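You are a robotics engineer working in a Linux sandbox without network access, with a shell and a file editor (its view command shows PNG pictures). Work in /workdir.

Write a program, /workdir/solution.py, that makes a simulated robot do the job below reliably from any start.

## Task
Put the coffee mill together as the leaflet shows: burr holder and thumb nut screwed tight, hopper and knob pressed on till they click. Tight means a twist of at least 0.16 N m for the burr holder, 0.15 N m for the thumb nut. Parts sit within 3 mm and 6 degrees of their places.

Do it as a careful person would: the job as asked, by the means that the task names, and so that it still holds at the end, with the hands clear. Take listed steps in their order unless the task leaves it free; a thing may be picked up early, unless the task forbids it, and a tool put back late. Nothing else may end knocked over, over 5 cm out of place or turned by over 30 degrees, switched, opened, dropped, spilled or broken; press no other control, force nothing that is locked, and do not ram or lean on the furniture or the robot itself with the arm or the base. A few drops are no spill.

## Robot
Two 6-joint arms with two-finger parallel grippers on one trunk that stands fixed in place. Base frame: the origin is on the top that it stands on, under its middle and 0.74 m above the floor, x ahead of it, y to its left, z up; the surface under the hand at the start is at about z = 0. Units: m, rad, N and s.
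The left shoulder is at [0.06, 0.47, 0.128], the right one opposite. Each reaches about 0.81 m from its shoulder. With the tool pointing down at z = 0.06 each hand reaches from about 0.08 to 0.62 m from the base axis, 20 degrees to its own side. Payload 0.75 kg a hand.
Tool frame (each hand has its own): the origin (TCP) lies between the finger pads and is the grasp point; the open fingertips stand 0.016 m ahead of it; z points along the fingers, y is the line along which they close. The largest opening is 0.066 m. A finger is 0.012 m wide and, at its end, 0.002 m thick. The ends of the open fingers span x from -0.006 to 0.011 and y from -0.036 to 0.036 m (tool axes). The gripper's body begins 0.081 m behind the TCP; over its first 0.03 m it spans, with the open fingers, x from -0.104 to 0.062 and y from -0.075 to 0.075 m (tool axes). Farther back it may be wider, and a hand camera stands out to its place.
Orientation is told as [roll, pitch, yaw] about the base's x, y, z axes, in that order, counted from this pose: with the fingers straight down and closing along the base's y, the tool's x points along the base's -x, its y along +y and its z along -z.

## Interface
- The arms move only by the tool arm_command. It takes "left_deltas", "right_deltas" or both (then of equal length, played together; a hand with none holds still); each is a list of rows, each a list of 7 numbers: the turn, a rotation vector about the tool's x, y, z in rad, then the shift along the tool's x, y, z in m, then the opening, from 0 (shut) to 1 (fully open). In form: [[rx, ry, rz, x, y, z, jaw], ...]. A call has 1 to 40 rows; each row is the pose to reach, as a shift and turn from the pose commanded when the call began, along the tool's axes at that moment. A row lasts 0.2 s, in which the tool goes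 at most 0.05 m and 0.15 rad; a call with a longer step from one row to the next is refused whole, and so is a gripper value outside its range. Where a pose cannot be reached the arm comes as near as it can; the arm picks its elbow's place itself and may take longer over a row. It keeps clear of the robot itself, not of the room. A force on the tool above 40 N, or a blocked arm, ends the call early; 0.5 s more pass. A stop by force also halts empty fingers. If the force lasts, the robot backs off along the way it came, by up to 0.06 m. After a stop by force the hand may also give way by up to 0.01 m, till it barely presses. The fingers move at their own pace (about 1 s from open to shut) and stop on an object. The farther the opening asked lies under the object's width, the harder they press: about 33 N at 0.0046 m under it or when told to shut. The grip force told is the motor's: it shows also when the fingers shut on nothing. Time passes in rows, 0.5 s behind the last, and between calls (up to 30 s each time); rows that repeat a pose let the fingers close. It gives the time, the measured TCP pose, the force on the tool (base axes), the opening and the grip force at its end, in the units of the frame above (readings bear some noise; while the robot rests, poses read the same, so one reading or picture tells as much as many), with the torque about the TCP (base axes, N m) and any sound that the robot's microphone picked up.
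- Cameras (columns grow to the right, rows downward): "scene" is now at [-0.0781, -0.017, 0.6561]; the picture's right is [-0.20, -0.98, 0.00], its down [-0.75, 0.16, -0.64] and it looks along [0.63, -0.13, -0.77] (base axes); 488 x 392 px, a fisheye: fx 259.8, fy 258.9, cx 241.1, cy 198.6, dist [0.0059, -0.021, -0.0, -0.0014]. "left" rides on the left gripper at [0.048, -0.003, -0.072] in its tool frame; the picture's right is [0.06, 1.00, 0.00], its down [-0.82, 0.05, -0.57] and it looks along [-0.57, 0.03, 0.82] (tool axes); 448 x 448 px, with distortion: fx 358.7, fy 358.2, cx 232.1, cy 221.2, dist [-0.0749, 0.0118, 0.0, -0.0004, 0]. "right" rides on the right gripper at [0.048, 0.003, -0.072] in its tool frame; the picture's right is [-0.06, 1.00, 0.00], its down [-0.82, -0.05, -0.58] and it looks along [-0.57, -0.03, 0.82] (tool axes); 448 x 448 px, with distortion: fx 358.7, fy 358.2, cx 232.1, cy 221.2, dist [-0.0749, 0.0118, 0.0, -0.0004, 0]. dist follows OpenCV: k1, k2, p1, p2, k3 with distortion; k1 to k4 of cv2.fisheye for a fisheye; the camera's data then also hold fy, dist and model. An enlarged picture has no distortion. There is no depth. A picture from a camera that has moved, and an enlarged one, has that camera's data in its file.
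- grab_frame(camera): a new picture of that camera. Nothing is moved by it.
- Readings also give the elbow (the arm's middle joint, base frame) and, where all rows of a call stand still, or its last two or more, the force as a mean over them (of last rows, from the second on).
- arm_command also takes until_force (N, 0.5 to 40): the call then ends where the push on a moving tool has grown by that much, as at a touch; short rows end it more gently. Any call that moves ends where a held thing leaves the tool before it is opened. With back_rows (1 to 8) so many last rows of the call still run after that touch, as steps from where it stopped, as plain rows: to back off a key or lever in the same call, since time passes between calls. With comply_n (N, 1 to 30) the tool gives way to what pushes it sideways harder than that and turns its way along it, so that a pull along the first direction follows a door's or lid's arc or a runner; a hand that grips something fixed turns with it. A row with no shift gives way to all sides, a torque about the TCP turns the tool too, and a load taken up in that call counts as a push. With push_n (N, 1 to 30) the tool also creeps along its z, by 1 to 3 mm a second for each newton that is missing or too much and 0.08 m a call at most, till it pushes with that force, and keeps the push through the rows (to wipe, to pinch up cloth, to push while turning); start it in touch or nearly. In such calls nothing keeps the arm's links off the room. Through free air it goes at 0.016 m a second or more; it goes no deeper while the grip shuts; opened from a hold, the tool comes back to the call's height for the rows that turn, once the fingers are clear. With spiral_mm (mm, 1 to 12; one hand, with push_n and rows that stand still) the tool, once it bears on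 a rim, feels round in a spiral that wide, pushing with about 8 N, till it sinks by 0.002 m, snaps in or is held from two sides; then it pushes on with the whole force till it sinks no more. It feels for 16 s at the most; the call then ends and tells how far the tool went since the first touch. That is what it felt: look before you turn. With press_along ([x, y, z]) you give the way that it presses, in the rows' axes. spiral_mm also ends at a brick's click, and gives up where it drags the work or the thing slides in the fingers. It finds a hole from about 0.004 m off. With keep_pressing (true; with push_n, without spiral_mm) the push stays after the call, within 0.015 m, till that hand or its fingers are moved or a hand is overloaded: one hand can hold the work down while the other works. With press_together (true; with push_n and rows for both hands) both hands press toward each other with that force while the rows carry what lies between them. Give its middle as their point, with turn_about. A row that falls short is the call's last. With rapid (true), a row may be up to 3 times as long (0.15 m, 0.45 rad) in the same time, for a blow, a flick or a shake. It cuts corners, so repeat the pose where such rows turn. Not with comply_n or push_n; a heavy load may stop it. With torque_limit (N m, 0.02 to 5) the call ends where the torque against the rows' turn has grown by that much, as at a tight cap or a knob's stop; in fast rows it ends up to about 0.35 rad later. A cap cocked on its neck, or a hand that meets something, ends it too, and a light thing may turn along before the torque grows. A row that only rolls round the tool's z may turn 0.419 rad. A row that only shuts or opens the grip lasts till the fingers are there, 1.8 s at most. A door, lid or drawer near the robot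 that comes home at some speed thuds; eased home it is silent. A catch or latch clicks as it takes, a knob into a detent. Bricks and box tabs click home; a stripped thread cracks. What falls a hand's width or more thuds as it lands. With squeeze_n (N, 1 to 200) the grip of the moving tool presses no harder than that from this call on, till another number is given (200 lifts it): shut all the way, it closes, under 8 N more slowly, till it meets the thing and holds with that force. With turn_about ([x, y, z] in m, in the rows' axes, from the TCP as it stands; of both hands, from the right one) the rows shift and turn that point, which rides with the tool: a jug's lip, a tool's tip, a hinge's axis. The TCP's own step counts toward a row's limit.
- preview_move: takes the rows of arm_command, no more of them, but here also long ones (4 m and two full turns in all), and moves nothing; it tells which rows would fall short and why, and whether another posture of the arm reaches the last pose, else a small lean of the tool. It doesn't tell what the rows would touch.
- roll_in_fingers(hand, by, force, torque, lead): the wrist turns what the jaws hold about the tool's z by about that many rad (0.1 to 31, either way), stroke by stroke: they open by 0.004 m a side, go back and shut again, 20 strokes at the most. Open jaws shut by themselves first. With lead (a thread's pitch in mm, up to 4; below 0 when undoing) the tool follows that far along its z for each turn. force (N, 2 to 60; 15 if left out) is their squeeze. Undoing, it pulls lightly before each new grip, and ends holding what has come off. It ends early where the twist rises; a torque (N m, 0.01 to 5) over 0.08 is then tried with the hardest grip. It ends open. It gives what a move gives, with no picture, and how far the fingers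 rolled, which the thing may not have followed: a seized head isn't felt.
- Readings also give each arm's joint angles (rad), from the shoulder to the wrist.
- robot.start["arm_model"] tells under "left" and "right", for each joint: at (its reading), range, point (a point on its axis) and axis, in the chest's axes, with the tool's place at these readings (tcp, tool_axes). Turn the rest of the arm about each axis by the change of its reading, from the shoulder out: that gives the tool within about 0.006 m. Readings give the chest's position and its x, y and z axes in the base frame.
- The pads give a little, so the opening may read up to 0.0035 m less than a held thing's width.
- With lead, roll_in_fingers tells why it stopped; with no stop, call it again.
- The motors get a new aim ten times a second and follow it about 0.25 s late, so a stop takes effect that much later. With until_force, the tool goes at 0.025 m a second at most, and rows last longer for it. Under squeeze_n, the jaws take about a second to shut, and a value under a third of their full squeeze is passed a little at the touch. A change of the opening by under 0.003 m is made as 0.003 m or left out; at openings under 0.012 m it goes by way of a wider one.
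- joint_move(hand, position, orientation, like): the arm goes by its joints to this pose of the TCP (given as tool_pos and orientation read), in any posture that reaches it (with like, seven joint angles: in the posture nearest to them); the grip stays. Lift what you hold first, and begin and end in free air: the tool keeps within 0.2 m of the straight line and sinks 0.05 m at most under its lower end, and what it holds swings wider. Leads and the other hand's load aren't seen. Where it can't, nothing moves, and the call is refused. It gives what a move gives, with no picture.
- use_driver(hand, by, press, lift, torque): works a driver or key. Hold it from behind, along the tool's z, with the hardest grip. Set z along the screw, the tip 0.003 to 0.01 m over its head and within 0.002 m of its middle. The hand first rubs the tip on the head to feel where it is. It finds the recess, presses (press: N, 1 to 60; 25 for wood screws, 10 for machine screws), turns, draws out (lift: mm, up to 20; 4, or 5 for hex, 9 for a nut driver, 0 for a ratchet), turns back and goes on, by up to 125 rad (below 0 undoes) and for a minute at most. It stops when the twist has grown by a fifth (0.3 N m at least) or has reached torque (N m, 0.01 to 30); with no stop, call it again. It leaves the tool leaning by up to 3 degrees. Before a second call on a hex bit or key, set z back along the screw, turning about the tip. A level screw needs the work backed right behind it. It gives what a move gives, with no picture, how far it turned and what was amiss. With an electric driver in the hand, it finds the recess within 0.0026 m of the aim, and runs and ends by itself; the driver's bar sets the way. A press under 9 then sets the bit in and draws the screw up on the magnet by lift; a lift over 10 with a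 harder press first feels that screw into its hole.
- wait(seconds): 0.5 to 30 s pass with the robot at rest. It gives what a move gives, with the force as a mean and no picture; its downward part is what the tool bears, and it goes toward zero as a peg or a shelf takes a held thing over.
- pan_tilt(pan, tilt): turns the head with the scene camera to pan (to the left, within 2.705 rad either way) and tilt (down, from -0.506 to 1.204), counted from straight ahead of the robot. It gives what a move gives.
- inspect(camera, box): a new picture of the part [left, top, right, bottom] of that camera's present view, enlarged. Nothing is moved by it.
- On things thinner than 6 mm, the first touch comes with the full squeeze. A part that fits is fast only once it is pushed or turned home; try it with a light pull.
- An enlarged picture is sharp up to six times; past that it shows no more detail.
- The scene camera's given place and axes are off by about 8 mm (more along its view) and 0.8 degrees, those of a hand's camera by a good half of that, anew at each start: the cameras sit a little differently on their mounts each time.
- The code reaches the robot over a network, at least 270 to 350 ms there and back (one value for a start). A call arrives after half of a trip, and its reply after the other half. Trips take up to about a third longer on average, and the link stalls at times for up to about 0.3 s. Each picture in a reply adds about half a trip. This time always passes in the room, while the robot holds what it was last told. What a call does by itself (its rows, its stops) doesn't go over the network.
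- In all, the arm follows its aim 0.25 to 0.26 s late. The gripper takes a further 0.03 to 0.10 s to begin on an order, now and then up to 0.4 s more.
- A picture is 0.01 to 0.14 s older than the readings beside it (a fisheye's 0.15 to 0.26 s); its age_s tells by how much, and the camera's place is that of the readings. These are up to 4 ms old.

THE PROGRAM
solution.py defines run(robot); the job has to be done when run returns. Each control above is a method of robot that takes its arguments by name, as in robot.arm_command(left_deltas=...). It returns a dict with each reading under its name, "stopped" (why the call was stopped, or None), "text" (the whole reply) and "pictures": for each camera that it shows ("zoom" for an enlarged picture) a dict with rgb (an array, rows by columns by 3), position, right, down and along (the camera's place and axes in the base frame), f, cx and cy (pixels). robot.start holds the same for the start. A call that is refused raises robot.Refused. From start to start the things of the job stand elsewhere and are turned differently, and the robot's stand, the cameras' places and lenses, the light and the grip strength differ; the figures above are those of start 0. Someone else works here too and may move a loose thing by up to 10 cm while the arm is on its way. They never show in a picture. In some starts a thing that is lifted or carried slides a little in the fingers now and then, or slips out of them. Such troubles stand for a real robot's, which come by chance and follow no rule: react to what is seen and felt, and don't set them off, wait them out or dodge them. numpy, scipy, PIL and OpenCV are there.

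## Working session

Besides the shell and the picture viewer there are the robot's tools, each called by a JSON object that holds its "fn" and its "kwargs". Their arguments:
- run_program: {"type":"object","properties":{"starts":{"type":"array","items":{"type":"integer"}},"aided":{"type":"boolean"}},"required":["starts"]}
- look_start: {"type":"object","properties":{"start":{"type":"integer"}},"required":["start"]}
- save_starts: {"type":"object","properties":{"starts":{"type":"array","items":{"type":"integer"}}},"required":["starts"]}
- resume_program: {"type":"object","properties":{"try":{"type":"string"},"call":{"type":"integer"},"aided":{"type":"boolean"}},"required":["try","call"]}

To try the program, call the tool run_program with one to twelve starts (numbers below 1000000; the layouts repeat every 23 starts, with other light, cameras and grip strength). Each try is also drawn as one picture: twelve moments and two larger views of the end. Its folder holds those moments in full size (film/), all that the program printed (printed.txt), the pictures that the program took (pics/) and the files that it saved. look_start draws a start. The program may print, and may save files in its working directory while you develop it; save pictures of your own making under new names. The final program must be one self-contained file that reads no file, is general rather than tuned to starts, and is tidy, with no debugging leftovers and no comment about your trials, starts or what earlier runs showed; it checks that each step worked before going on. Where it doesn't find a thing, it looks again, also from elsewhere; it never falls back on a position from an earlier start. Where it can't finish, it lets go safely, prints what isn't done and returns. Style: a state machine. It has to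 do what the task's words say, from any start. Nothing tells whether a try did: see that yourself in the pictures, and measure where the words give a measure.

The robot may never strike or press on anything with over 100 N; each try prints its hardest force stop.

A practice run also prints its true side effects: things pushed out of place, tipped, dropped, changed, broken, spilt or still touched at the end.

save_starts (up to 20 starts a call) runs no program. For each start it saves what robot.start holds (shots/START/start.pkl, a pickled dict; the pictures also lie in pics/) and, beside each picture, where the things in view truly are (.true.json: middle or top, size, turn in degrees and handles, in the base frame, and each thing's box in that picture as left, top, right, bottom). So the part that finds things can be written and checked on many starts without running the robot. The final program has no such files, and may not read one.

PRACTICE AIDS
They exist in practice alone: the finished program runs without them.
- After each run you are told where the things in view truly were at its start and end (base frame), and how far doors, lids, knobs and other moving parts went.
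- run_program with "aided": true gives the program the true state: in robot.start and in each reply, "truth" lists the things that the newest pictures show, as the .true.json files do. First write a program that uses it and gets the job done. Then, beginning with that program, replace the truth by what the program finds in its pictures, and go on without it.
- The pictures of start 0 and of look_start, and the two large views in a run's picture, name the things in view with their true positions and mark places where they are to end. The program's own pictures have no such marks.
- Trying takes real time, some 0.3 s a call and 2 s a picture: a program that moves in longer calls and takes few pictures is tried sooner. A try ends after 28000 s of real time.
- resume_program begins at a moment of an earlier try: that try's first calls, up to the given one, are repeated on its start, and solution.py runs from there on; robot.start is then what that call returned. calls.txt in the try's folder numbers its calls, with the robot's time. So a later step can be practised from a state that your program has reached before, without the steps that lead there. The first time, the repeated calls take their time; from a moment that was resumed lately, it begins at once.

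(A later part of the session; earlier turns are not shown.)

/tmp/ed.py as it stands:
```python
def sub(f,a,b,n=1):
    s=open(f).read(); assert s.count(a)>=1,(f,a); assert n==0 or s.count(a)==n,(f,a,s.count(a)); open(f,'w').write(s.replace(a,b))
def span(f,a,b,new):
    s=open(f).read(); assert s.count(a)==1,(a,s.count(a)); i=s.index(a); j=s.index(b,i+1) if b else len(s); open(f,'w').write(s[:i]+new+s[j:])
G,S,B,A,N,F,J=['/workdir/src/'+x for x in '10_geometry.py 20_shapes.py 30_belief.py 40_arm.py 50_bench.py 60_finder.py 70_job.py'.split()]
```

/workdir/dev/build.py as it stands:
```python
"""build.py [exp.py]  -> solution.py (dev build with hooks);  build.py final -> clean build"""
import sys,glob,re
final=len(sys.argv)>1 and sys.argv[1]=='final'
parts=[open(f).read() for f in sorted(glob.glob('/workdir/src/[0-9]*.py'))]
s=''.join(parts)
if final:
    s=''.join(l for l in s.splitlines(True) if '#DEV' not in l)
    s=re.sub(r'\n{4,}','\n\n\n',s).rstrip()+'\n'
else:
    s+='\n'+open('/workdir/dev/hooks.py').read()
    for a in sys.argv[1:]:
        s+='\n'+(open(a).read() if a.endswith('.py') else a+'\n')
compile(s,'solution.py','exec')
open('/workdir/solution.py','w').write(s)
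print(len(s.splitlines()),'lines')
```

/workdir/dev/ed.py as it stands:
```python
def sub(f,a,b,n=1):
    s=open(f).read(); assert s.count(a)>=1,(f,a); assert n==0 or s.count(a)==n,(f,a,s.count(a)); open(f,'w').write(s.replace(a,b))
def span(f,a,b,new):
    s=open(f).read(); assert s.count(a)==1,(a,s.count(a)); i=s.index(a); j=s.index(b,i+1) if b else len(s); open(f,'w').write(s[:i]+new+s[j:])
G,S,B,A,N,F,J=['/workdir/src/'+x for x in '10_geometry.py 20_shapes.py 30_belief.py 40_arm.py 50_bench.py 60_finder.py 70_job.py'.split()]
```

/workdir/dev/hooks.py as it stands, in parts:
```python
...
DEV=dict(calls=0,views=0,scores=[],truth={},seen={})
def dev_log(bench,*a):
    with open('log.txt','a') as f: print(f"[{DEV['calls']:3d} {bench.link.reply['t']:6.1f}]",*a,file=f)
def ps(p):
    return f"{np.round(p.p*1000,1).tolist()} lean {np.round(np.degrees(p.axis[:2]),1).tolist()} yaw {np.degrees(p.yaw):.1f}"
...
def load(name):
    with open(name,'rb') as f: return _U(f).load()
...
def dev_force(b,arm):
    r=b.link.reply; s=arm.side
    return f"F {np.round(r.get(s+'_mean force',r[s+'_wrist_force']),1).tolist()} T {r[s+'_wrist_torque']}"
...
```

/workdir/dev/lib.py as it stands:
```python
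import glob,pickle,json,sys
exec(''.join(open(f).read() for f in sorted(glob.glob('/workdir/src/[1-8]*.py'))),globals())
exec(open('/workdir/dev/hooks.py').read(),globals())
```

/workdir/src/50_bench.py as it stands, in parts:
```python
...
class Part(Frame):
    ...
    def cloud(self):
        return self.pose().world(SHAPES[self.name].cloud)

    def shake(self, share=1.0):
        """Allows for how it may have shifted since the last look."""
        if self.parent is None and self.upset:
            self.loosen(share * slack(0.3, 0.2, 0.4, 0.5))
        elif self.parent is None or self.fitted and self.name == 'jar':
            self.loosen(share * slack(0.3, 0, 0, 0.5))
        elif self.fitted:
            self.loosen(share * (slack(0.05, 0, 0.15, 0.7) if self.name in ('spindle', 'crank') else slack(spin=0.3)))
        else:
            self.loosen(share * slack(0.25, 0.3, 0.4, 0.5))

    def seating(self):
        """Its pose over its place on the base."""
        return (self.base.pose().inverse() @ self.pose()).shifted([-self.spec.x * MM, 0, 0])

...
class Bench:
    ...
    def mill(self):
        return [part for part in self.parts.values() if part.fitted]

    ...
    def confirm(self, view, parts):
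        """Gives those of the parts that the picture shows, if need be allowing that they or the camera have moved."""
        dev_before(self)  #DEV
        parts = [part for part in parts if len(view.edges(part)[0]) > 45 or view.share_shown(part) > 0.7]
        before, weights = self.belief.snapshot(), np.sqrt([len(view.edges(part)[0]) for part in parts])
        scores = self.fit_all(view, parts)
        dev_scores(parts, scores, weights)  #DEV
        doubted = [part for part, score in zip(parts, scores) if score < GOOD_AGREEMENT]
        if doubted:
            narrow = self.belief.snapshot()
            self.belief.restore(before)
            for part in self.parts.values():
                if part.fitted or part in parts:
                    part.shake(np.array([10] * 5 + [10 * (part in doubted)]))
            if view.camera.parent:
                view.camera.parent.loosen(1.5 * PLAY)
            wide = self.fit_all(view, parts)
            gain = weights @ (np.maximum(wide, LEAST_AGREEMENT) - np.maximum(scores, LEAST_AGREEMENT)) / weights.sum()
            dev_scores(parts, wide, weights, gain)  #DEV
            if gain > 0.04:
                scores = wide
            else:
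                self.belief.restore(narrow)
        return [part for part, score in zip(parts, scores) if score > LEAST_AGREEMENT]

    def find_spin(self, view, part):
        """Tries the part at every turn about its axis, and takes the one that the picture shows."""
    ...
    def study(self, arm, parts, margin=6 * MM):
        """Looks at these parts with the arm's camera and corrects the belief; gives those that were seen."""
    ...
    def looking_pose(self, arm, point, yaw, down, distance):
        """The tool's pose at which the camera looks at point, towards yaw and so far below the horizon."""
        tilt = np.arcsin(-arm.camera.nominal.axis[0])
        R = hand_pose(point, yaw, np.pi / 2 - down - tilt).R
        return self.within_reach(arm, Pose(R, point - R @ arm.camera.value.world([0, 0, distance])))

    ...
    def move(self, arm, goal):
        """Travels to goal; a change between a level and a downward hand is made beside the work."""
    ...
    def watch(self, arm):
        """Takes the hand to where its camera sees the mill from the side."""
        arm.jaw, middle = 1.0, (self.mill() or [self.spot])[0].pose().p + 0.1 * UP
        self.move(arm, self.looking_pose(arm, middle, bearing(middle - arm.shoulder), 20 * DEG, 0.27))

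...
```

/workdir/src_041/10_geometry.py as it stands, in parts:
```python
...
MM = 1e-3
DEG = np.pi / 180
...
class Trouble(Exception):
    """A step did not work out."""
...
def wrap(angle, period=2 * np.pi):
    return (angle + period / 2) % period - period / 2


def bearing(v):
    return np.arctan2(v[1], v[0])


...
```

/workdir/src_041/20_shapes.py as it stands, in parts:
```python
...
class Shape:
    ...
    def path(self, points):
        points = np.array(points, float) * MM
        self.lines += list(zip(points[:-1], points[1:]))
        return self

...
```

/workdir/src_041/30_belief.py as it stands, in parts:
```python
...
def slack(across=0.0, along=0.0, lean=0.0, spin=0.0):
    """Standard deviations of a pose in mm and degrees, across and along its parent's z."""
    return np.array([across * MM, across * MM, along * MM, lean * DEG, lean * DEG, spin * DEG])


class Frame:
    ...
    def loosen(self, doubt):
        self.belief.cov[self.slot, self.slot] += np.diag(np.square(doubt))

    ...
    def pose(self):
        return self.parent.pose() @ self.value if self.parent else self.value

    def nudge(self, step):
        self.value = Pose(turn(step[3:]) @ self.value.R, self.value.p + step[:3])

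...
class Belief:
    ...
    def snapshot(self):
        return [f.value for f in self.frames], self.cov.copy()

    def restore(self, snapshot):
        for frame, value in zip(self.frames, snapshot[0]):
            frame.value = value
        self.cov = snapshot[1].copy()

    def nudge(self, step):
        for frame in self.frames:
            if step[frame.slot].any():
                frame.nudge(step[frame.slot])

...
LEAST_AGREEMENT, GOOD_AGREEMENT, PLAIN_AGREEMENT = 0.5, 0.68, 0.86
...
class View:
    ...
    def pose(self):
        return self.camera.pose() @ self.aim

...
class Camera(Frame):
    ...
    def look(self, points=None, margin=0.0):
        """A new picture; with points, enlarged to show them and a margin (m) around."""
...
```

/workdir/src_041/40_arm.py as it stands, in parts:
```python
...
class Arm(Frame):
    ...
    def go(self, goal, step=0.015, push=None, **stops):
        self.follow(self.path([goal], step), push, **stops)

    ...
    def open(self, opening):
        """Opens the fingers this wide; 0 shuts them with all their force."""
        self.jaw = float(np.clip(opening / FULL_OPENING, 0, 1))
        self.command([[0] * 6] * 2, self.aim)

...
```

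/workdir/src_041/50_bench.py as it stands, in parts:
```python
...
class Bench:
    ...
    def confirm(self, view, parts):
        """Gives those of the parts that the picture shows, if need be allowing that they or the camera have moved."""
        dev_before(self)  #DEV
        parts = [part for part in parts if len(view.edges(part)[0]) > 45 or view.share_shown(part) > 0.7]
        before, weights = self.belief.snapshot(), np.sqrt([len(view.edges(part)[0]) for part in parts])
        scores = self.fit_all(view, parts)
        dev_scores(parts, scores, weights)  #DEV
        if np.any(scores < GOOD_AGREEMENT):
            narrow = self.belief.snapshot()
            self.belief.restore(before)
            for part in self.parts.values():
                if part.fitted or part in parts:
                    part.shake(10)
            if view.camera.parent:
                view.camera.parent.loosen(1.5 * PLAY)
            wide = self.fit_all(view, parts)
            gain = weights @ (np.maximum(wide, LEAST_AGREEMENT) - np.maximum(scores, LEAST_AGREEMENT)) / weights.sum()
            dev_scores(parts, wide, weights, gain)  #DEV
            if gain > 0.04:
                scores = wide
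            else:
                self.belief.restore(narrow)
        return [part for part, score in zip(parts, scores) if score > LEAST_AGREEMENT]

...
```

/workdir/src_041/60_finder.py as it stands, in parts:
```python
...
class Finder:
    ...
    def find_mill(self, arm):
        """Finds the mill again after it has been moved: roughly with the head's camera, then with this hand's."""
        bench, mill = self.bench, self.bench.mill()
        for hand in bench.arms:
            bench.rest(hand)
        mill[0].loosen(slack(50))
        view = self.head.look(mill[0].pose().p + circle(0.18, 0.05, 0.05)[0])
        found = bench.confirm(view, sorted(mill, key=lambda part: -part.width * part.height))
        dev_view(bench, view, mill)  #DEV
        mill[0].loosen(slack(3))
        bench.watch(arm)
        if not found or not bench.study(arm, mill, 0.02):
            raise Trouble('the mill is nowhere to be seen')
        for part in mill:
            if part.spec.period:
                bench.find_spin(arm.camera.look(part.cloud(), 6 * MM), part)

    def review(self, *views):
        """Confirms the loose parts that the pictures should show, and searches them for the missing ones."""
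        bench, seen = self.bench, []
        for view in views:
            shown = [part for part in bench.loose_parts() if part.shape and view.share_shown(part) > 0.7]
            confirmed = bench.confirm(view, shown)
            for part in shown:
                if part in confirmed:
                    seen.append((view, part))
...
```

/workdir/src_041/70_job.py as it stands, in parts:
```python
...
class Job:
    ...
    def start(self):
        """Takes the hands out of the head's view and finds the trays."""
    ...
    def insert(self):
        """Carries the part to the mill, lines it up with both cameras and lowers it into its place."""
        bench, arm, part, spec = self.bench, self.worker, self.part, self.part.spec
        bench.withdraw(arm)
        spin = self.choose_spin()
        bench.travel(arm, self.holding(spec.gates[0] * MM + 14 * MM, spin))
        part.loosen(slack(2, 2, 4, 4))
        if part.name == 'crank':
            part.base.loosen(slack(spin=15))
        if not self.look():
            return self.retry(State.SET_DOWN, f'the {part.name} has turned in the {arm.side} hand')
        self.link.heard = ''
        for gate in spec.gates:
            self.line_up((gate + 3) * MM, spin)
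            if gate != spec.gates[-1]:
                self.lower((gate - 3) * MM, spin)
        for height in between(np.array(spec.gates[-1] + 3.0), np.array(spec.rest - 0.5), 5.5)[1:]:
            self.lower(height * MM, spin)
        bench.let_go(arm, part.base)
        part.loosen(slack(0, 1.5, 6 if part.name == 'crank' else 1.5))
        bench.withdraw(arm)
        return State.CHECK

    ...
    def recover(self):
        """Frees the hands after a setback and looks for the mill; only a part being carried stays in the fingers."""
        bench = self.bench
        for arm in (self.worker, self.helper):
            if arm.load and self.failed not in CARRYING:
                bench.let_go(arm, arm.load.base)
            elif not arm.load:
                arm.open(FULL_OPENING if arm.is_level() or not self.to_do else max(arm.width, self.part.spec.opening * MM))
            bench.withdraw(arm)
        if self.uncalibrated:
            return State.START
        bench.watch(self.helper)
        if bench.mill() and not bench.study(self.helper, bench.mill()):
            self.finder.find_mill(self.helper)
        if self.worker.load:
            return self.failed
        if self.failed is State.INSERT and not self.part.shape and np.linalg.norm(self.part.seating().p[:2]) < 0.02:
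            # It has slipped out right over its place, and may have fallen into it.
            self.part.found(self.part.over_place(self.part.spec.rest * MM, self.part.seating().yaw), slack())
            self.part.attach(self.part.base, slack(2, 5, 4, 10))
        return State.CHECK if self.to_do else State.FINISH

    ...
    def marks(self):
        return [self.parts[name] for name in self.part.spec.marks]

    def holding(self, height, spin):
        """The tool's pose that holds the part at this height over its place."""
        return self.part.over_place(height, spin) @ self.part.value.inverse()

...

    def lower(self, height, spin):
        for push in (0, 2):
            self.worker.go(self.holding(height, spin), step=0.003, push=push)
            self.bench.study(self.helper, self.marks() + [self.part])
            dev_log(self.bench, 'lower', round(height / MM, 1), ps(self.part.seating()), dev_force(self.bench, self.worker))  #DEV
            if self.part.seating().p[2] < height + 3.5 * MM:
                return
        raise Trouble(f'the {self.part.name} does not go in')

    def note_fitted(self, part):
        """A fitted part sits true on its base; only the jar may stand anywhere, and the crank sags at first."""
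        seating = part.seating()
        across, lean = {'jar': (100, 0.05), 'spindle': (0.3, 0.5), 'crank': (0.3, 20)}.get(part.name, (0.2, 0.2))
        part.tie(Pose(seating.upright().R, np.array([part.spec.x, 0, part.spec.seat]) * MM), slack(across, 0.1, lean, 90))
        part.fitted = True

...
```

```bash
cd /workdir; cat > /tmp/e.py <<'E'
exec(open('/workdir/dev/ed.py').read())
span(N,"    def shake(self, share=1.0):","    def seating(self):","""    def shake(self, shift=1, spin=1):
        \"\"\"Allows for so many times the way it may have shifted and spun since the last look.\"\"\"
        if self.parent is None and self.upset:
            doubt = slack(0.3, 0.2, 0.4, 0.5)
        elif self.parent is None or self.fitted and self.name == 'jar':
            doubt = slack(0.3, 0, 0, 0.5)
        elif self.fitted:
            doubt = slack(0.05, 0, 0.15, 0.7) if self.name in ('spindle', 'crank') else slack(spin=0.3)
        else:
            doubt = slack(0.25, 0.3, 0.4, 0.5)
        self.loosen(doubt * ([shift] * 5 + [spin]))

""")
span(N,"        doubted = [part for part, score in zip(parts, scores)","            if view.camera.parent:","""        if np.any(scores < GOOD_AGREEMENT):
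            narrow, lost = self.belief.snapshot(), [part for part, score in zip(parts, scores) if not score]
            self.belief.restore(before)
            for part in self.parts.values():
                # The spin of a nearly round part hardly shows, so it is not given up lightly.
                spun = part.name == 'crank' or part in lost and not part.fitted
                if part.fitted or part in parts:
                    part.shake(10, 14 * spun)
""")
span(F,"        for part in mill:\n            if part.spec.period:","    def review(self","""        top = mill[-1].cloud().mean(0)
        bench.move(arm, bench.looking_pose(arm, top, bearing(top - arm.shoulder), 70 * DEG, 0.19))
        bench.study(arm, mill)
        for part in mill:
            if part.spec.period:
                bench.find_spin(arm.camera.look(part.cloud(), 6 * MM), part)
        bench.watch(arm)

""")
sub(J,"""        if self.worker.load:
            return self.failed
""","""        if self.worker.load:
            self.part.base.loosen(slack(spin=5 if self.part.spec.key else 0))
            return self.failed
""")
E
python3 /tmp/e.py
cat > dev/x_mill.py <<'E'
"""the belief of the mill is shifted, as if the mill had been moved while the arm was on its way"""
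_state=dev_state
def dev_state(job):
    if 'plan' not in DEV:
        k=int(round(job.link.start['left_tool_pos'][0]*1e4+job.link.start['right_tool_pos'][1]*1e4))%6
        DEV['plan']=[('holder','INSERT',(0,.07),0),('spindle','INSERT',(.05,-.06),30),('ring','INSERT',(-.03,.05),-25),('hopper','INSERT',(.02,-.03),10),('holder','FASTEN',(.06,.06),0),('crank','INSERT',(0,-.09),20)][k]
        print('plan',DEV['plan'])
    name,state,d,a=DEV['plan']
    if job.to_do and job.part.name==name and job.state.name==state and not DEV.get('moved'):
        DEV['moved']=True; job.parts['jar'].nudge([*d,0,0,0,a*DEG]); dev_log(job.bench,'MILL MOVED')
    _state(job)
    if job.parts[name].fitted and (name!='spindle' or job.parts['ring'].fitted): raise StopIteration
E
python3 - <<'E'
import pickle,glob
for s in range(23):
    st=pickle.load(open(f'/workdir/shots/{s}/start.pkl','rb'))
    print(s,int(round(st['left_tool_pos'][0]*1e4+st['right_tool_pos'][1]*1e4))%6,end='; ')
E
python3 dev/build.py dev/x_mill.py
```

```text
0 2; 1 5; 2 1; 3 3; 4 2; 5 5; 6 5; 7 1; 8 0; 9 4; 10 2; 11 3; 12 3; 13 1; 14 0; 15 2; 16 4; 17 1; 18 0; 19 2; 20 2; 21 4; 22 1; 2069 lines
```

{"fn": "run_program", "kwargs": {"starts": [8,2,4,3,9,5], "aided": true}}

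```text
start 8: the program ran to its end; ended at 370 s after 161 calls; force stops 0; side effects: none; picture: runs/042_start8/film.png
truly, at the start (base frame, m): coffee mill jar middle [0.37, -0.016, 0.036], turned -16.0 degrees; mill spindle middle [0.38, -0.238, 0.045], turned 98.0 degrees; ring burr middle [0.374, 0.238, 0.015], turned 122.0 degrees; mill crank middle [0.3, -0.3, 0.017], turned -78.0 degrees; burr holder middle [0.29, 0.151, 0.019], turned 92.0 degrees; mill hopper middle [0.389, -0.328, 0.029], turned 98.0 degrees; thumb nut middle [0.38, 0.152, 0.013], turned 92.0 degrees; crank knob middle [0.284, 0.241, 0.021], turned 92.0 degrees; leaflet middle [0.582, -0.155, 0.133], turned -87.0 degrees; dish tray middle [0.33, 0.195, 0.006], turned -88.0 degrees; dish tray middle [0.342, -0.294, 0.006], turned -82.0 degrees; checked tea towel middle [0.309, 0.595, 0.021], its own corners [[0.298, 0.599, 0.001], [0.382, 0.661, 0.001], [0.266, 0.684, 0.001], [0.289, 0.428, 0.001]], 29% lying open
truly, at the end (base frame, m): coffee mill jar middle [0.156, 0.005, 0.036], turned -138.0 degrees; mill spindle middle [0.38, -0.238, 0.045], turned 98.0 degrees; ring burr middle [0.374, 0.238, 0.015], turned 122.0 degrees; burr holder middle [0.156, 0.005, 0.074], turned -100.0 degrees; mill hopper middle [0.389, -0.328, 0.029], turned 98.0 degrees; thumb nut middle [0.38, 0.152, 0.013], turned 92.0 degrees; crank knob middle [0.284, 0.241, 0.021], turned 92.0 degrees; dish tray middle [0.33, 0.195, 0.006], turned -88.0 degrees; dish tray middle [0.342, -0.294, 0.006], turned -82.0 degrees; leaflet middle [0.582, -0.155, 0.133], turned -87.0 degrees
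plan ('holder', 'INSERT', (0, 0.07), 0)
insert: the mill is not in its place

start 2: the program ran to its end; ended at 1132 s after 608 calls; force stops 0; side effects: none; picture: runs/042_start2/film.png
truly, at the start (base frame, m): coffee mill jar middle [0.295, -0.132, 0.036], turned 67.0 degrees; mill spindle middle [0.403, -0.272, 0.045], turned 73.0 degrees; ring burr middle [0.372, 0.181, 0.015], turned 142.0 degrees; mill crank middle [0.305, -0.294, 0.017], turned -103.0 degrees; burr holder middle [0.323, 0.071, 0.019], turned 112.0 degrees; mill hopper middle [0.373, -0.357, 0.029], turned 73.0 degrees; thumb nut middle [0.407, 0.102, 0.013], turned 112.0 degrees; crank knob middle [0.286, 0.153, 0.021], turned 112.0 degrees; dish tray middle [0.346, 0.125, 0.006], turned -68.0 degrees; dish tray middle [0.345, -0.306, 0.006], turned -107.0 degrees; leaflet middle [0.592, -0.2, 0.133], turned -86.0 degrees
truly, at the end (base frame, m): coffee mill jar middle [0.162, -0.002, 0.036], turned 5.0 degrees; mill spindle middle [0.162, -0.002, 0.118], turned 23.0 degrees; ring burr middle [0.373, 0.18, 0.015], turned 142.0 degrees; mill crank middle [0.305, -0.294, 0.017], turned -103.0 degrees; burr holder middle [0.162, -0.002, 0.074], turned -39.0 degrees; mill hopper middle [0.373, -0.357, 0.029], turned 73.0 degrees; thumb nut middle [0.407, 0.102, 0.013], turned 112.0 degrees; crank knob middle [0.286, 0.153, 0.021], turned 112.0 degrees; dish tray middle [0.345, -0.306, 0.006], turned -107.0 degrees; dish tray middle [0.346, 0.125, 0.006], turned -68.0 degrees; leaflet middle [0.592, -0.2, 0.133], turned -86.0 degrees; checked tea towel middle [0.309, 0.545, 0.021], its own corners [[0.298, 0.549, 0.001], [0.382, 0.611, 0.001], [0.266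, 0.634, 0.001], [0.289, 0.378, 0.001]], 29% lying open
plan ('spindle', 'INSERT', (0.05, -0.06), 30)
insert: the mill is not in its place
insert: the ring does not go in
insert: the ring does not go in
insert: the ring does not go in
insert: the ring does not go in
insert: the ring does not go in
insert: the ring does not go in
insert: the ring does not go in
insert: the ring does not go in
insert: the ring does not go in
insert: the ring does not go in
insert: the ring does not go in
insert: the ring does not go in
insert: the ring does not go in
Not done: ring, hopper, crank, nut, knob

start 4: the program ran to its end; ended at 601 s after 294 calls; force stops 0; side effects: none; picture: runs/042_start4/film.png
truly, at the start (base frame, m): coffee mill jar middle [0.364, -0.103, 0.036], turned 170.0 degrees; mill spindle middle [0.383, -0.355, 0.045], turned 76.0 degrees; ring burr middle [0.367, 0.166, 0.015], turned 118.0 degrees; mill crank middle [0.287, -0.384, 0.017], turned -100.0 degrees; burr holder middle [0.278, 0.085, 0.019], turned 88.0 degrees; mill hopper middle [0.359, -0.442, 0.029], turned 76.0 degrees; thumb nut middle [0.368, 0.079, 0.013], turned 88.0 degrees; crank knob middle [0.278, 0.175, 0.021], turned 88.0 degrees; dish tray middle [0.321, 0.126, 0.006], turned -92.0 degrees; leaflet middle [0.573, -0.087, 0.133], turned -93.0 degrees; checked tea towel middle [0.309, 0.495, 0.021], its own corners [[0.298, 0.499, 0.001], [0.382, 0.561, 0.001], [0.266, 0.584, 0.001], [0.289, 0.328, 0.001]], 29% lying open; dish tray middle [0.328, -0.393, 0.006], turned -104.0 degrees
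truly, at the end (base frame, m): coffee mill jar middle [0.162, 0.003, 0.036], turned 96.0 degrees; mill spindle middle [0.163, 0.004, 0.118], turned 22.0 degrees; ring burr middle [0.162, 0.004, 0.087], turned 127.0 degrees; burr holder middle [0.162, 0.003, 0.074], turned -53.0 degrees; mill hopper middle [0.359, -0.442, 0.029], turned 76.0 degrees; thumb nut middle [0.368, 0.079, 0.013], turned 88.0 degrees; crank knob middle [0.278, 0.175, 0.021], turned 88.0 degrees; dish tray middle [0.321, 0.126, 0.006], turned -92.0 degrees; dish tray middle [0.328, -0.393, 0.006], turned -104.0 degrees; leaflet middle [0.573, -0.087, 0.133], turned -93.0 degrees
plan ('ring', 'INSERT', (-0.03, 0.05), -25)
pick: the holder is not under the left hand
insert: the mill is not in its place

start 3: the program ran to its end; ended at 664 s after 315 calls; force stops 0; side effects: none; picture: runs/042_start3/film.png
truly, at the start (base frame, m): coffee mill jar middle [0.296, -0.022, 0.036], turned 143.0 degrees; mill spindle middle [0.377, -0.165, 0.045], turned 84.0 degrees; ring burr middle [0.376, 0.209, 0.015], turned 117.0 degrees; mill crank middle [0.286, -0.207, 0.017], turned -92.0 degrees; burr holder middle [0.285, 0.129, 0.019], turned 87.0 degrees; mill hopper middle [0.366, -0.254, 0.029], turned 84.0 degrees; thumb nut middle [0.375, 0.122, 0.013], turned 87.0 degrees; crank knob middle [0.286, 0.219, 0.021], turned 87.0 degrees; dish tray middle [0.328, -0.211, 0.006], turned -96.0 degrees; checked tea towel middle [0.309, 0.595, 0.021], its own corners [[0.298, 0.599, 0.001], [0.382, 0.661, 0.001], [0.266, 0.684, 0.001], [0.289, 0.428, 0.001]], 29% lying open; leaflet middle [0.559, 0.021, 0.133], turned -96.0 degrees; dish tray middle [0.329, 0.169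, 0.006], turned -93.0 degrees
truly, at the end (base frame, m): coffee mill jar middle [0.162, 0.005, 0.036], turned 46.0 degrees; mill spindle middle [0.162, 0.005, 0.118], turned 34.0 degrees; ring burr middle [0.162, 0.005, 0.087], turned 101.0 degrees; mill crank middle [0.286, -0.207, 0.017], turned -92.0 degrees; burr holder middle [0.162, 0.005, 0.074], turned -80.0 degrees; mill hopper middle [0.162, 0.005, 0.102], turned 29.0 degrees; thumb nut middle [0.375, 0.122, 0.013], turned 87.0 degrees; crank knob middle [0.286, 0.219, 0.021], turned 87.0 degrees; dish tray middle [0.329, 0.169, 0.006], turned -93.0 degrees; dish tray middle [0.328, -0.21, 0.006], turned -96.0 degrees; leaflet middle [0.559, 0.021, 0.133], turned -96.0 degrees
plan ('hopper', 'INSERT', (0.02, -0.03), 10)
pick: not in its place any more: hopper
insert: the mill is not in its place

start 9: the program ran to its end; ended at 409 s after 176 calls; force stops 0; side effects: none; picture: runs/042_start9/film.png
truly, at the start (base frame, m): coffee mill jar middle [0.283, -0.161, 0.036], turned 149.0 degrees; mill spindle middle [0.376, -0.373, 0.045], turned 83.0 degrees; ring burr middle [0.356, 0.094, 0.015], turned 143.0 degrees; mill crank middle [0.283, -0.413, 0.017], turned -93.0 degrees; burr holder middle [0.309, -0.017, 0.019], turned 113.0 degrees; mill hopper middle [0.362, -0.462, 0.029], turned 83.0 degrees; thumb nut middle [0.393, 0.016, 0.013], turned 113.0 degrees; crank knob middle [0.271, 0.064, 0.021], turned 113.0 degrees; dish tray middle [0.331, 0.038, 0.006], turned -67.0 degrees; dish tray middle [0.325, -0.417, 0.006], turned -97.0 degrees; leaflet middle [0.597, -0.286, 0.133], turned -96.0 degrees; checked tea towel middle [0.309, 0.445, 0.021],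 its own corners [[0.298, 0.449, 0.001], [0.382, 0.511, 0.001], [0.266, 0.534, 0.001], [0.289, 0.278, 0.001]], 29% lying open
truly, at the end (base frame, m): coffee mill jar middle [0.156, -0.009, 0.036], turned 73.0 degrees; ring burr middle [0.356, 0.094, 0.015], turned 143.0 degrees; mill crank middle [0.283, -0.413, 0.017], turned -93.0 degrees; burr holder middle [0.156, -0.009, 0.074], turned -158.0 degrees; thumb nut middle [0.393, 0.016, 0.013], turned 113.0 degrees; crank knob middle [0.271, 0.064, 0.021], turned 113.0 degrees; dish tray middle [0.331, 0.038, 0.006], turned -67.0 degrees; checked tea towel middle [0.309, 0.445, 0.021], its own corners [[0.298, 0.449, 0.001], [0.382, 0.511, 0.001], [0.266, 0.534, 0.001], [0.289, 0.278, 0.001]], 29% lying open
plan ('holder', 'FASTEN', (0.06, 0.06), 0)
pick: not in its place any more: jar
fasten: the holder is not under the right hand

start 5: the program ran to its end; ended at 878 s after 430 calls; force stops 0; side effects: none; picture: runs/042_start5/film.png
truly, at the start (base frame, m): coffee mill jar middle [0.294, -0.104, 0.036], turned 131.0 degrees; mill spindle middle [0.374, -0.308, 0.045], turned 85.0 degrees; ring burr middle [0.36, 0.144, 0.015], turned 131.0 degrees; mill crank middle [0.282, -0.35, 0.017], turned -91.0 degrees; burr holder middle [0.29, 0.046, 0.019], turned 101.0 degrees; mill hopper middle [0.362, -0.397, 0.029], turned 85.0 degrees; thumb nut middle [0.379, 0.059, 0.013], turned 101.0 degrees; crank knob middle [0.271, 0.134, 0.021], turned 101.0 degrees; dish tray middle [0.324, 0.095, 0.006], turned -79.0 degrees; leaflet middle [0.556, -0.09, 0.133], turned -94.0 degrees; dish tray middle [0.324, -0.353, 0.006], turned -95.0 degrees; checked tea towel middle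 [0.309, 0.494, 0.021], its own corners [[0.298, 0.499, 0.001], [0.382, 0.561, 0.001], [0.266, 0.584, 0.001], [0.289, 0.328, 0.001]], 29% lying open
truly, at the end (base frame, m): coffee mill jar middle [0.157, 0.002, 0.036], turned 57.0 degrees; mill spindle middle [0.157, 0.003, 0.118], turned 56.0 degrees; ring burr middle [0.157, 0.002, 0.087], turned 131.0 degrees; mill crank middle [0.122, 0.026, 0.143], turned 146.0 degrees; burr holder middle [0.157, 0.002, 0.074], turned -49.0 degrees; mill hopper middle [0.157, 0.002, 0.102], turned 52.0 degrees; crank knob middle [0.271, 0.134, 0.021], turned 101.0 degrees; dish tray middle [0.324, 0.095, 0.006], turned -79.0 degrees; checked tea towel middle [0.309, 0.494, 0.021], its own corners [[0.298, 0.499, 0.001], [0.382, 0.561, 0.001], [0.266, 0.584, 0.001], [0.289, 0.328, 0.001]], 29% lying open; leaflet middle [0.556, -0.09, 0.133], turned -94.0 degrees; dish tray middle [0.324, -0.353, 0.006], turned -95.0 degrees
plan ('crank', 'INSERT', (0, -0.09), 20)
pick: the hopper is not under the right hand
insert: the mill is not in its place
```

```bash
cd /workdir; grep -n -A22 "MILL MOVED" runs/042_start2/log.txt | cut -c1-250; cat > /tmp/a.py <<'E'
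exec(open('/workdir/dev/lib.py').read())
out=[]
for f in sorted(glob.glob(f'/workdir/runs/042_start2/views/v*')):
    b,v,_,T=load(f); h=b.parts['holder']
    if h.fitted and 'holder' in T:
        out.append(os.path.basename(f)[1:6]+f":{np.degrees(wrap(h.pose().yaw-T['holder']['yaw']*DEG,np.pi)):.0f}")
print(' '.join(out))
E
python3 /tmp/a.py; grep -n "lower 2\|TROUBLE" runs/042_start2/log.txt | cut -c1-170 | tail -42
```

```text
121:[138  320.5] MILL MOVED
122-[138  320.5] STATE INSERT spindle right cpu 70
123-[139  323.5] travel right 2 3.0 [213.1, -58.9, 158.2] lean [-0.2, -0.2] yaw -175.4
124-[141  330.2]     v058_l holder:0.00/306 spindle:0.88 | holder:0.00 spindle:0.88 gain 0.00
125-[142  330.2]     v059_r holder:0.00/250 spindle:0.77 | holder:0.00 spindle:0.74 gain -0.02
126-[142  330.2] TROUBLE the mill is not in its place
127-[142  330.2] STATE RECOVER spindle right cpu 75
128-[143  337.5] travel left 1 5.0 [157.1, 103.2, 158.4] lean [9.0, -31.6] yaw 105.9
129-[145  339.6]     v060_l jar:0.00/265 holder:0.00/460 | jar:0.00 holder:0.00 gain 0.00
130-[145  339.6] travel left 1 5.0 [320.0, 300.0, 250.0] lean [0.0, 0.0] yaw 145.6
131-[146  348.4] travel right 1 5.0 [320.0, -300.0, 250.0] lean [0.0, 0.0] yaw -145.6
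132-[148  354.1]     v061_s jar:0.93 holder:0.76
133-[148  354.1] travel left 1 5.0 [118.8, 166.7, 158.4] lean [7.0, -32.1] yaw 102.3
134-[150  359.4]     v062_l jar:0.83 holder:0.55/351 | jar:0.83 holder:0.52 gain -0.01
135-[150  359.4] travel left 1 5.0 [149.8, 35.9, 166.8] lean [-3.1, 14.6] yaw 102.2
136-[152  364.5]     v063_l jar:0.60/194 holder:0.59/699 | jar:0.00 holder:0.69 gain 0.03
137-[153  364.5] travel left 1 5.0 [118.3, 165.4, 158.4] lean [6.9, -32.1] yaw 102.1
138-[154  373.0] STATE INSERT spindle right cpu 84
139-[154  373.0] travel right 1 3.0 [162.8, -0.0, 158.3] lean [0.3, -0.1] yaw -174.9
140-[156  379.3]     v064_l spin(holder):-28/0.32/0.30 holder:0.59/315 spindle:0.88 | holder:0.71 spindle:0.89 gain 0.08!
141-[157  379.3]     v065_r holder:0.68 spindle:0.75
142-[159  383.3]     v066_l holder:0.74 spindle:0.85
143-[160  383.3]     v067_r holder:0.72 spindle:0.71
054_r:-0 055_r:-0 056_r:-0 057_r:-0 058_l:30 059_r:30 060_l:30 061_s:29 062_l:30 063_l:30 064_l:30 065_r:30 066_l:30 067_r:30 068_l:29 069_r:29 070_l:30 071_l:30 072_l:30 073_l:30 074_r:30 075_l:30 076_l:30 077_l:30 078_l:30 079_r:30 080_l:30 081_r:30 082_l:30 083_r:30 084_l:30 085_r:30 086_r:30 087_l:30 088_r:30 089_l:30 090_r:30 091_r:30 092_r:30 093_r:30 094_r:29 095_l:30 096_r:29 097_l:29 098_r:29 099_r:29 100_l:29 101_r:29 102_r:29 103_r:29 104_r:29 105_r:29 106_l:30 107_r:29 108_l:29 109_r:29 110_l:29 111_r:29 112_l:29 113_r:29 114_r:30 115_l:30 116_r:30 117_l:29 118_r:29 119_l:29 120_r:29 121_r:29 122_r:29 123_r:29 124_r:30 125_l:30 126_r:30 127_l:30 128_r:30 129_l:30 130_r:30 131_r:30 132_l:30 133_r:30 134_l:30 135_r:30 136_r:30 137_r:30 138_r:30 139_r:30 140_l:30 141_r:30 142_l:30 143_r:30 144_l:30 145_r:30 146_r:30 147_l:30 148_r:31 149_l:31 150_r:31 151_r:30 152_r:30 153_r:30 154_r:28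 155_l:28 156_r:28 157_l:28 158_r:28 159_r:29 160_l:28 161_r:29 162_r:29 163_r:29 164_r:29 165_r:28 166_l:28 167_r:28 168_l:29 169_r:29 170_r:29 171_l:29 172_r:29 173_l:29 174_r:29 175_l:29 176_r:29 177_r:29 178_r:29 179_r:29 180_r:29 181_l:29 182_r:29 183_l:29 184_r:29 185_r:29 186_l:29 187_r:29 188_l:29 189_r:29 190_r:29 191_r:30 192_r:29 193_r:31 194_l:31 195_r:31 196_l:31 197_r:30 198_l:31 199_r:31 200_r:31 201_l:31 202_r:31 203_l:31 204_r:31 205_l:31 206_r:31 207_r:31 208_r:31 209_r:31 210_r:32 211_l:32 212_r:32 213_l:32 214_r:31 215_r:31 216_l:31 217_r:31 218_l:32 219_r:32 220_r:32 221_r:32 222_r:32 223_r:31 224_l:31 225_r:31 226_l:31 227_r:31 228_r:31 229_l:31 230_r:31 231_r:31 232_r:31 233_r:31 234_r:30 235_l:30 236_r:30 237_l:30 238_r:30 239_l:30 240_r:30 241_l:30 242_r:30 243_r:30 244_l:30 245_r:31 246_l:31 247_r:31 248_r:31 249_r:31 250_r:31 251_r:30 252_l:30 253_r:30 254_l:30 255_r:30 256_r:30 257_l:30 258_r:30 259_l:30 260_r:30 261_l:31 262_r:31 263_r:31 264_r:31
245:[291  604.5] lower 21.7 [-0.3, 0.3, 29.0] lean [0.2, -0.9] yaw 179.6 F [0.0, -0.3, 11.4] T [0.2, 0.07, 0.01]
246:[291  604.5] TROUBLE the ring does not go in
267:[320  651.8] lower 26.8 [-0.3, -0.6, 29.2] lean [0.1, -0.2] yaw 179.8 F [0.1, -0.6, 3.9] T [0.08, 0.01, -0.02]
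269:[322  654.6] lower 21.7 [-0.4, -0.2, 29.2] lean [0.2, -0.6] yaw 179.7 F [-0.4, 1.2, 7.0] T [0.15, 0.18, 0.0]
271:[324  657.6] lower 21.7 [-0.5, -0.1, 29.1] lean [0.2, -0.7] yaw 179.5 F [0.5, 0.6, 9.0] T [0.12, 0.01, -0.01]
272:[324  657.6] TROUBLE the ring does not go in
294:[353  706.0] lower 26.8 [-0.0, 0.2, 29.4] lean [-0.0, -0.1] yaw 179.8 F [-0.2, 0.4, 0.8] T [-0.06, -0.02, 0.02]
296:[355  708.8] lower 21.7 [-0.3, 0.8, 29.5] lean [0.1, -0.7] yaw 179.7 F [-0.8, 1.7, 2.2] T [0.03, 0.03, 0.0]
298:[357  711.7] lower 21.7 [-0.3, 0.6, 29.3] lean [0.1, -0.8] yaw 179.7 F [0.0, -0.1, 10.5] T [0.21, 0.05, -0.02]
299:[357  711.7] TROUBLE the ring does not go in
315:[376  743.6] lower 26.8 [-0.5, 1.2, 29.4] lean [0.0, -0.3] yaw -179.9 F [-0.1, -1.2, 1.6] T [0.11, 0.01, 0.0]
317:[378  746.5] lower 21.7 [-0.7, 1.6, 29.5] lean [0.1, -0.8] yaw 179.8 F [-0.1, -0.4, 7.2] T [0.05, 0.1, 0.0]
319:[380  749.7] lower 21.7 [-0.7, 1.6, 29.4] lean [0.2, -0.9] yaw 179.6 F [-0.3, 1.8, 6.7] T [-0.14, 0.06, 0.02]
320:[380  749.7] TROUBLE the ring does not go in
342:[406  794.1] lower 26.8 [-0.3, 1.4, 29.4] lean [0.1, -0.8] yaw 179.8 F [0.3, -3.0, 2.2] T [0.22, 0.03, -0.02]
344:[408  797.2] lower 21.7 [-0.3, 1.7, 29.4] lean [0.2, -1.1] yaw 179.7 F [0.4, -1.7, 5.2] T [0.14, 0.11, 0.01]
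346:[410  800.2] lower 21.7 [-0.3, 1.6, 29.3] lean [0.2, -1.1] yaw 179.8 F [-0.9, 2.9, 4.7] T [-0.16, 0.03, 0.02]
347:[410  800.2] TROUBLE the ring does not go in
366:[434  840.2] lower 26.8 [0.5, 0.6, 29.5] lean [0.0, -0.3] yaw 179.9 F [0.7, -2.5, 2.8] T [0.01, -0.03, -0.01]
368:[436  843.1] lower 21.7 [0.4, 0.9, 29.4] lean [0.2, -0.8] yaw 179.7 F [-0.4, -0.1, 7.2] T [0.12, 0.08, -0.01]
370:[438  846.0] lower 21.7 [0.2, 0.9, 29.4] lean [0.3, -0.8] yaw 179.7 F [-1.3, 3.6, 6.1] T [-0.13, 0.01, 0.0]
371:[438  846.0] TROUBLE the ring does not go in
395:[474  905.4] lower 26.8 [-0.3, 0.3, 29.3] lean [0.2, -0.2] yaw 179.9 F [-0.2, -3.7, 3.2] T [0.05, -0.02, 0.03]
397:[476  908.3] lower 21.7 [-0.4, 0.6, 29.3] lean [0.3, -0.8] yaw 179.8 F [0.0, -2.1, 6.2] T [0.08, 0.11, -0.01]
399:[478  911.4] lower 21.7 [-0.5, 0.7, 29.3] lean [0.4, -0.9] yaw 179.6 F [0.0, 1.8, 5.1] T [-0.15, -0.04, -0.03]
400:[478  911.4] TROUBLE the ring does not go in
418:[498  942.4] lower 26.8 [-0.8, 0.7, 29.3] lean [0.3, -0.4] yaw 179.7 F [0.0, -2.1, 3.3] T [-0.05, 0.04, -0.03]
420:[500  945.4] lower 21.7 [-0.8, 0.7, 29.2] lean [0.3, -0.7] yaw 179.7 F [0.5, -2.3, 7.4] T [0.09, 0.05, 0.03]
422:[502  948.6] lower 21.7 [-0.9, 0.8, 29.3] lean [0.4, -0.8] yaw 179.6 F [-0.5, -0.1, 5.9] T [0.08, -0.01, -0.02]
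423:[502  948.6] TROUBLE the ring does not go in
438:[523  983.9] lower 26.8 [0.0, 0.9, 29.2] lean [0.2, -0.4] yaw 179.9 F [0.9, -1.4, 1.6] T [0.02, 0.0, 0.0]
440:[525  987.0] lower 21.7 [-0.0, 1.1, 29.2] lean [0.2, -0.7] yaw 180.0 F [-0.3, -3.0, 7.5] T [0.15, 0.08, 0.0]
442:[527  989.9] lower 21.7 [-0.1, 1.1, 29.2] lean [0.3, -0.9] yaw 179.9 F [-0.1, 2.2, 6.2] T [-0.18, -0.02, -0.02]
443:[527  989.9] TROUBLE the ring does not go in
468:[562 1040.9] lower 26.8 [-0.1, -0.0, 29.3] lean [0.1, -0.3] yaw 179.8 F [0.1, 0.0, 1.0] T [0.02, -0.01, 0.01]
470:[564 1043.9] lower 21.7 [-0.1, 0.5, 29.2] lean [0.1, -0.7] yaw 179.8 F [0.4, -2.1, 6.7] T [0.1, 0.09, -0.01]
472:[566 1046.9] lower 21.7 [-0.2, 0.8, 29.3] lean [0.2, -0.9] yaw 179.7 F [0.0, -3.7, 11.9] T [0.19, 0.08, -0.03]
473:[566 1046.9] TROUBLE the ring does not go in
495:[596 1097.6] lower 26.8 [-0.1, 0.6, 29.4] lean [0.1, -0.1] yaw 180.0 F [-1.0, -0.5, 2.4] T [0.06, -0.05, 0.01]
497:[598 1100.5] lower 21.7 [-0.3, 1.3, 29.4] lean [0.2, -0.5] yaw 179.9 F [-1.5, -1.0, 7.5] T [0.09, 0.1, 0.0]
499:[600 1103.4] lower 21.7 [-0.3, 1.4, 29.4] lean [0.2, -0.9] yaw 179.8 F [-0.4, -2.8, 13.4] T [0.28, 0.09, 0.01]
500:[600 1103.4] TROUBLE the ring does not go in
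```

```bash
cd /workdir; cat > /tmp/e.py <<'E'
exec(open('/workdir/dev/ed.py').read())
span(F,"        top = mill[-1].cloud().mean(0)","    def review(self","""        for part in mill:
            if part.name in ('spindle', 'crank'):
                bench.find_spin(arm.camera.look(part.cloud(), 6 * MM), part)

""")
sub(J,"""            self.part.base.loosen(slack(spin=5 if self.part.spec.key else 0))
""","")
sub(J,"            self.lower(height * MM, spin)\n        bench.let_go","            spin = self.lower(height * MM, spin)\n        bench.let_go")
span(J,"    def lower(self, height, spin):","    def note_fitted","""    def lower(self, height, spin):
        \"\"\"Lowers the part and gives its spin there. A ring that bears on the rim is turned till its lugs sink in.\"\"\"
        arm, part, tries = self.worker, self.part, [(spin, 0), (spin, 2)]
        if part.name == 'ring' and height < part.spec.gates[-1] * MM:
            way = np.copysign(DEG, arm.rolled)
            tries = [(spin + way * angle, 0) for angle in (0, 0, -10, -20, *range(0, 180, 10))]
        for spin, push in tries:
            arm.go(self.holding(height, spin), step=0.003, push=push)
            self.bench.study(self.helper, self.marks() + [part])
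            dev_log(self.bench, 'lower', round(height / MM, 1), ps(part.seating()), dev_force(self.bench, arm))  #DEV
            if part.seating().p[2] < height + 3.5 * MM:
                return spin
        raise Trouble(f'the {part.name} does not go in')

""")
E
python3 /tmp/e.py; ls runs/042_start2/cp_*INSERT_ring* | head -3; sed -n 225,246p runs/042_start2/log.txt | cut -c1-150
```

```text
runs/042_start2/cp_0186_INSERT_ring.pkl
runs/042_start2/cp_0223_INSERT_ring.pkl
runs/042_start2/cp_0247_INSERT_ring.pkl
[261  555.1] line_up 103 [-0.1, 0.1, 101.1] lean [-0.1, 0.3] yaw -179.8 want 180
[266  564.6]     v111_r holder:0.76 spindle:0.70 ring:0.77
[267  564.6]     v112_l holder:0.72 spindle:0.58/48 ring:0.93 | holder:0.74 spindle:0.68 ring:0.92 gain 0.02
[267  564.6] line_up 103 [0.6, 0.1, 103.4] lean [-0.1, -0.1] yaw -179.9 want 180
[269  569.2]     v113_r holder:0.76 spindle:0.72 ring:0.68
[269  569.2] lower 97.0 [-0.4, -0.1, 98.9] lean [0.2, -0.1] yaw 179.8 F [0.5, -2.7, 0.9] T [0.05, -0.03, -0.02]
[274  578.2]     v114_r holder:0.70 spindle:0.74 ring:0.87
[275  578.2]     v115_l holder:0.71 spindle:0.65/93 ring:0.97 | holder:0.71 spindle:0.78 ring:0.96 gain 0.03
[275  578.2] line_up 32 [-1.0, -0.1, 32.8] lean [-0.1, 0.4] yaw 179.6 want 180
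[280  587.9]     v116_r holder:0.71 spindle:0.75 ring:0.86
[281  587.9]     v117_l holder:0.76 spindle:0.71 ring:0.96
[281  587.9] line_up 32 [-0.9, 0.0, 32.4] lean [0.2, -0.0] yaw -180.0 want 180
[284  593.2]     v118_r holder:0.68 spindle:0.80 ring:0.88
[285  593.2]     v119_l holder:0.72 spindle:0.67/98 ring:0.96 | holder:0.74 spindle:0.80 ring:0.96 gain 0.04
[285  593.2] line_up 32 [0.6, 0.1, 32.0] lean [-0.1, -0.0] yaw -179.7 want 180
[287  598.6]     v120_r holder:0.72 spindle:0.81 ring:0.78
[287  598.6] lower 26.8 [-0.3, 0.2, 29.1] lean [0.1, -0.3] yaw 179.9 F [0.3, -1.4, 3.4] T [0.08, 0.07, -0.02]
[289  601.5]     v121_r holder:0.76 spindle:0.84 ring:0.81
[289  601.5] lower 21.7 [-0.3, 0.3, 29.1] lean [0.2, -0.7] yaw 179.7 F [0.2, -1.2, 7.1] T [0.07, -0.02, -0.01]
[291  604.5]     v122_r holder:0.72 spindle:0.83 ring:0.77
[291  604.5] lower 21.7 [-0.3, 0.3, 29.0] lean [0.2, -0.9] yaw 179.6 F [0.0, -0.3, 11.4] T [0.2, 0.07, 0.01]
[291  604.5] TROUBLE the ring does not go in
```

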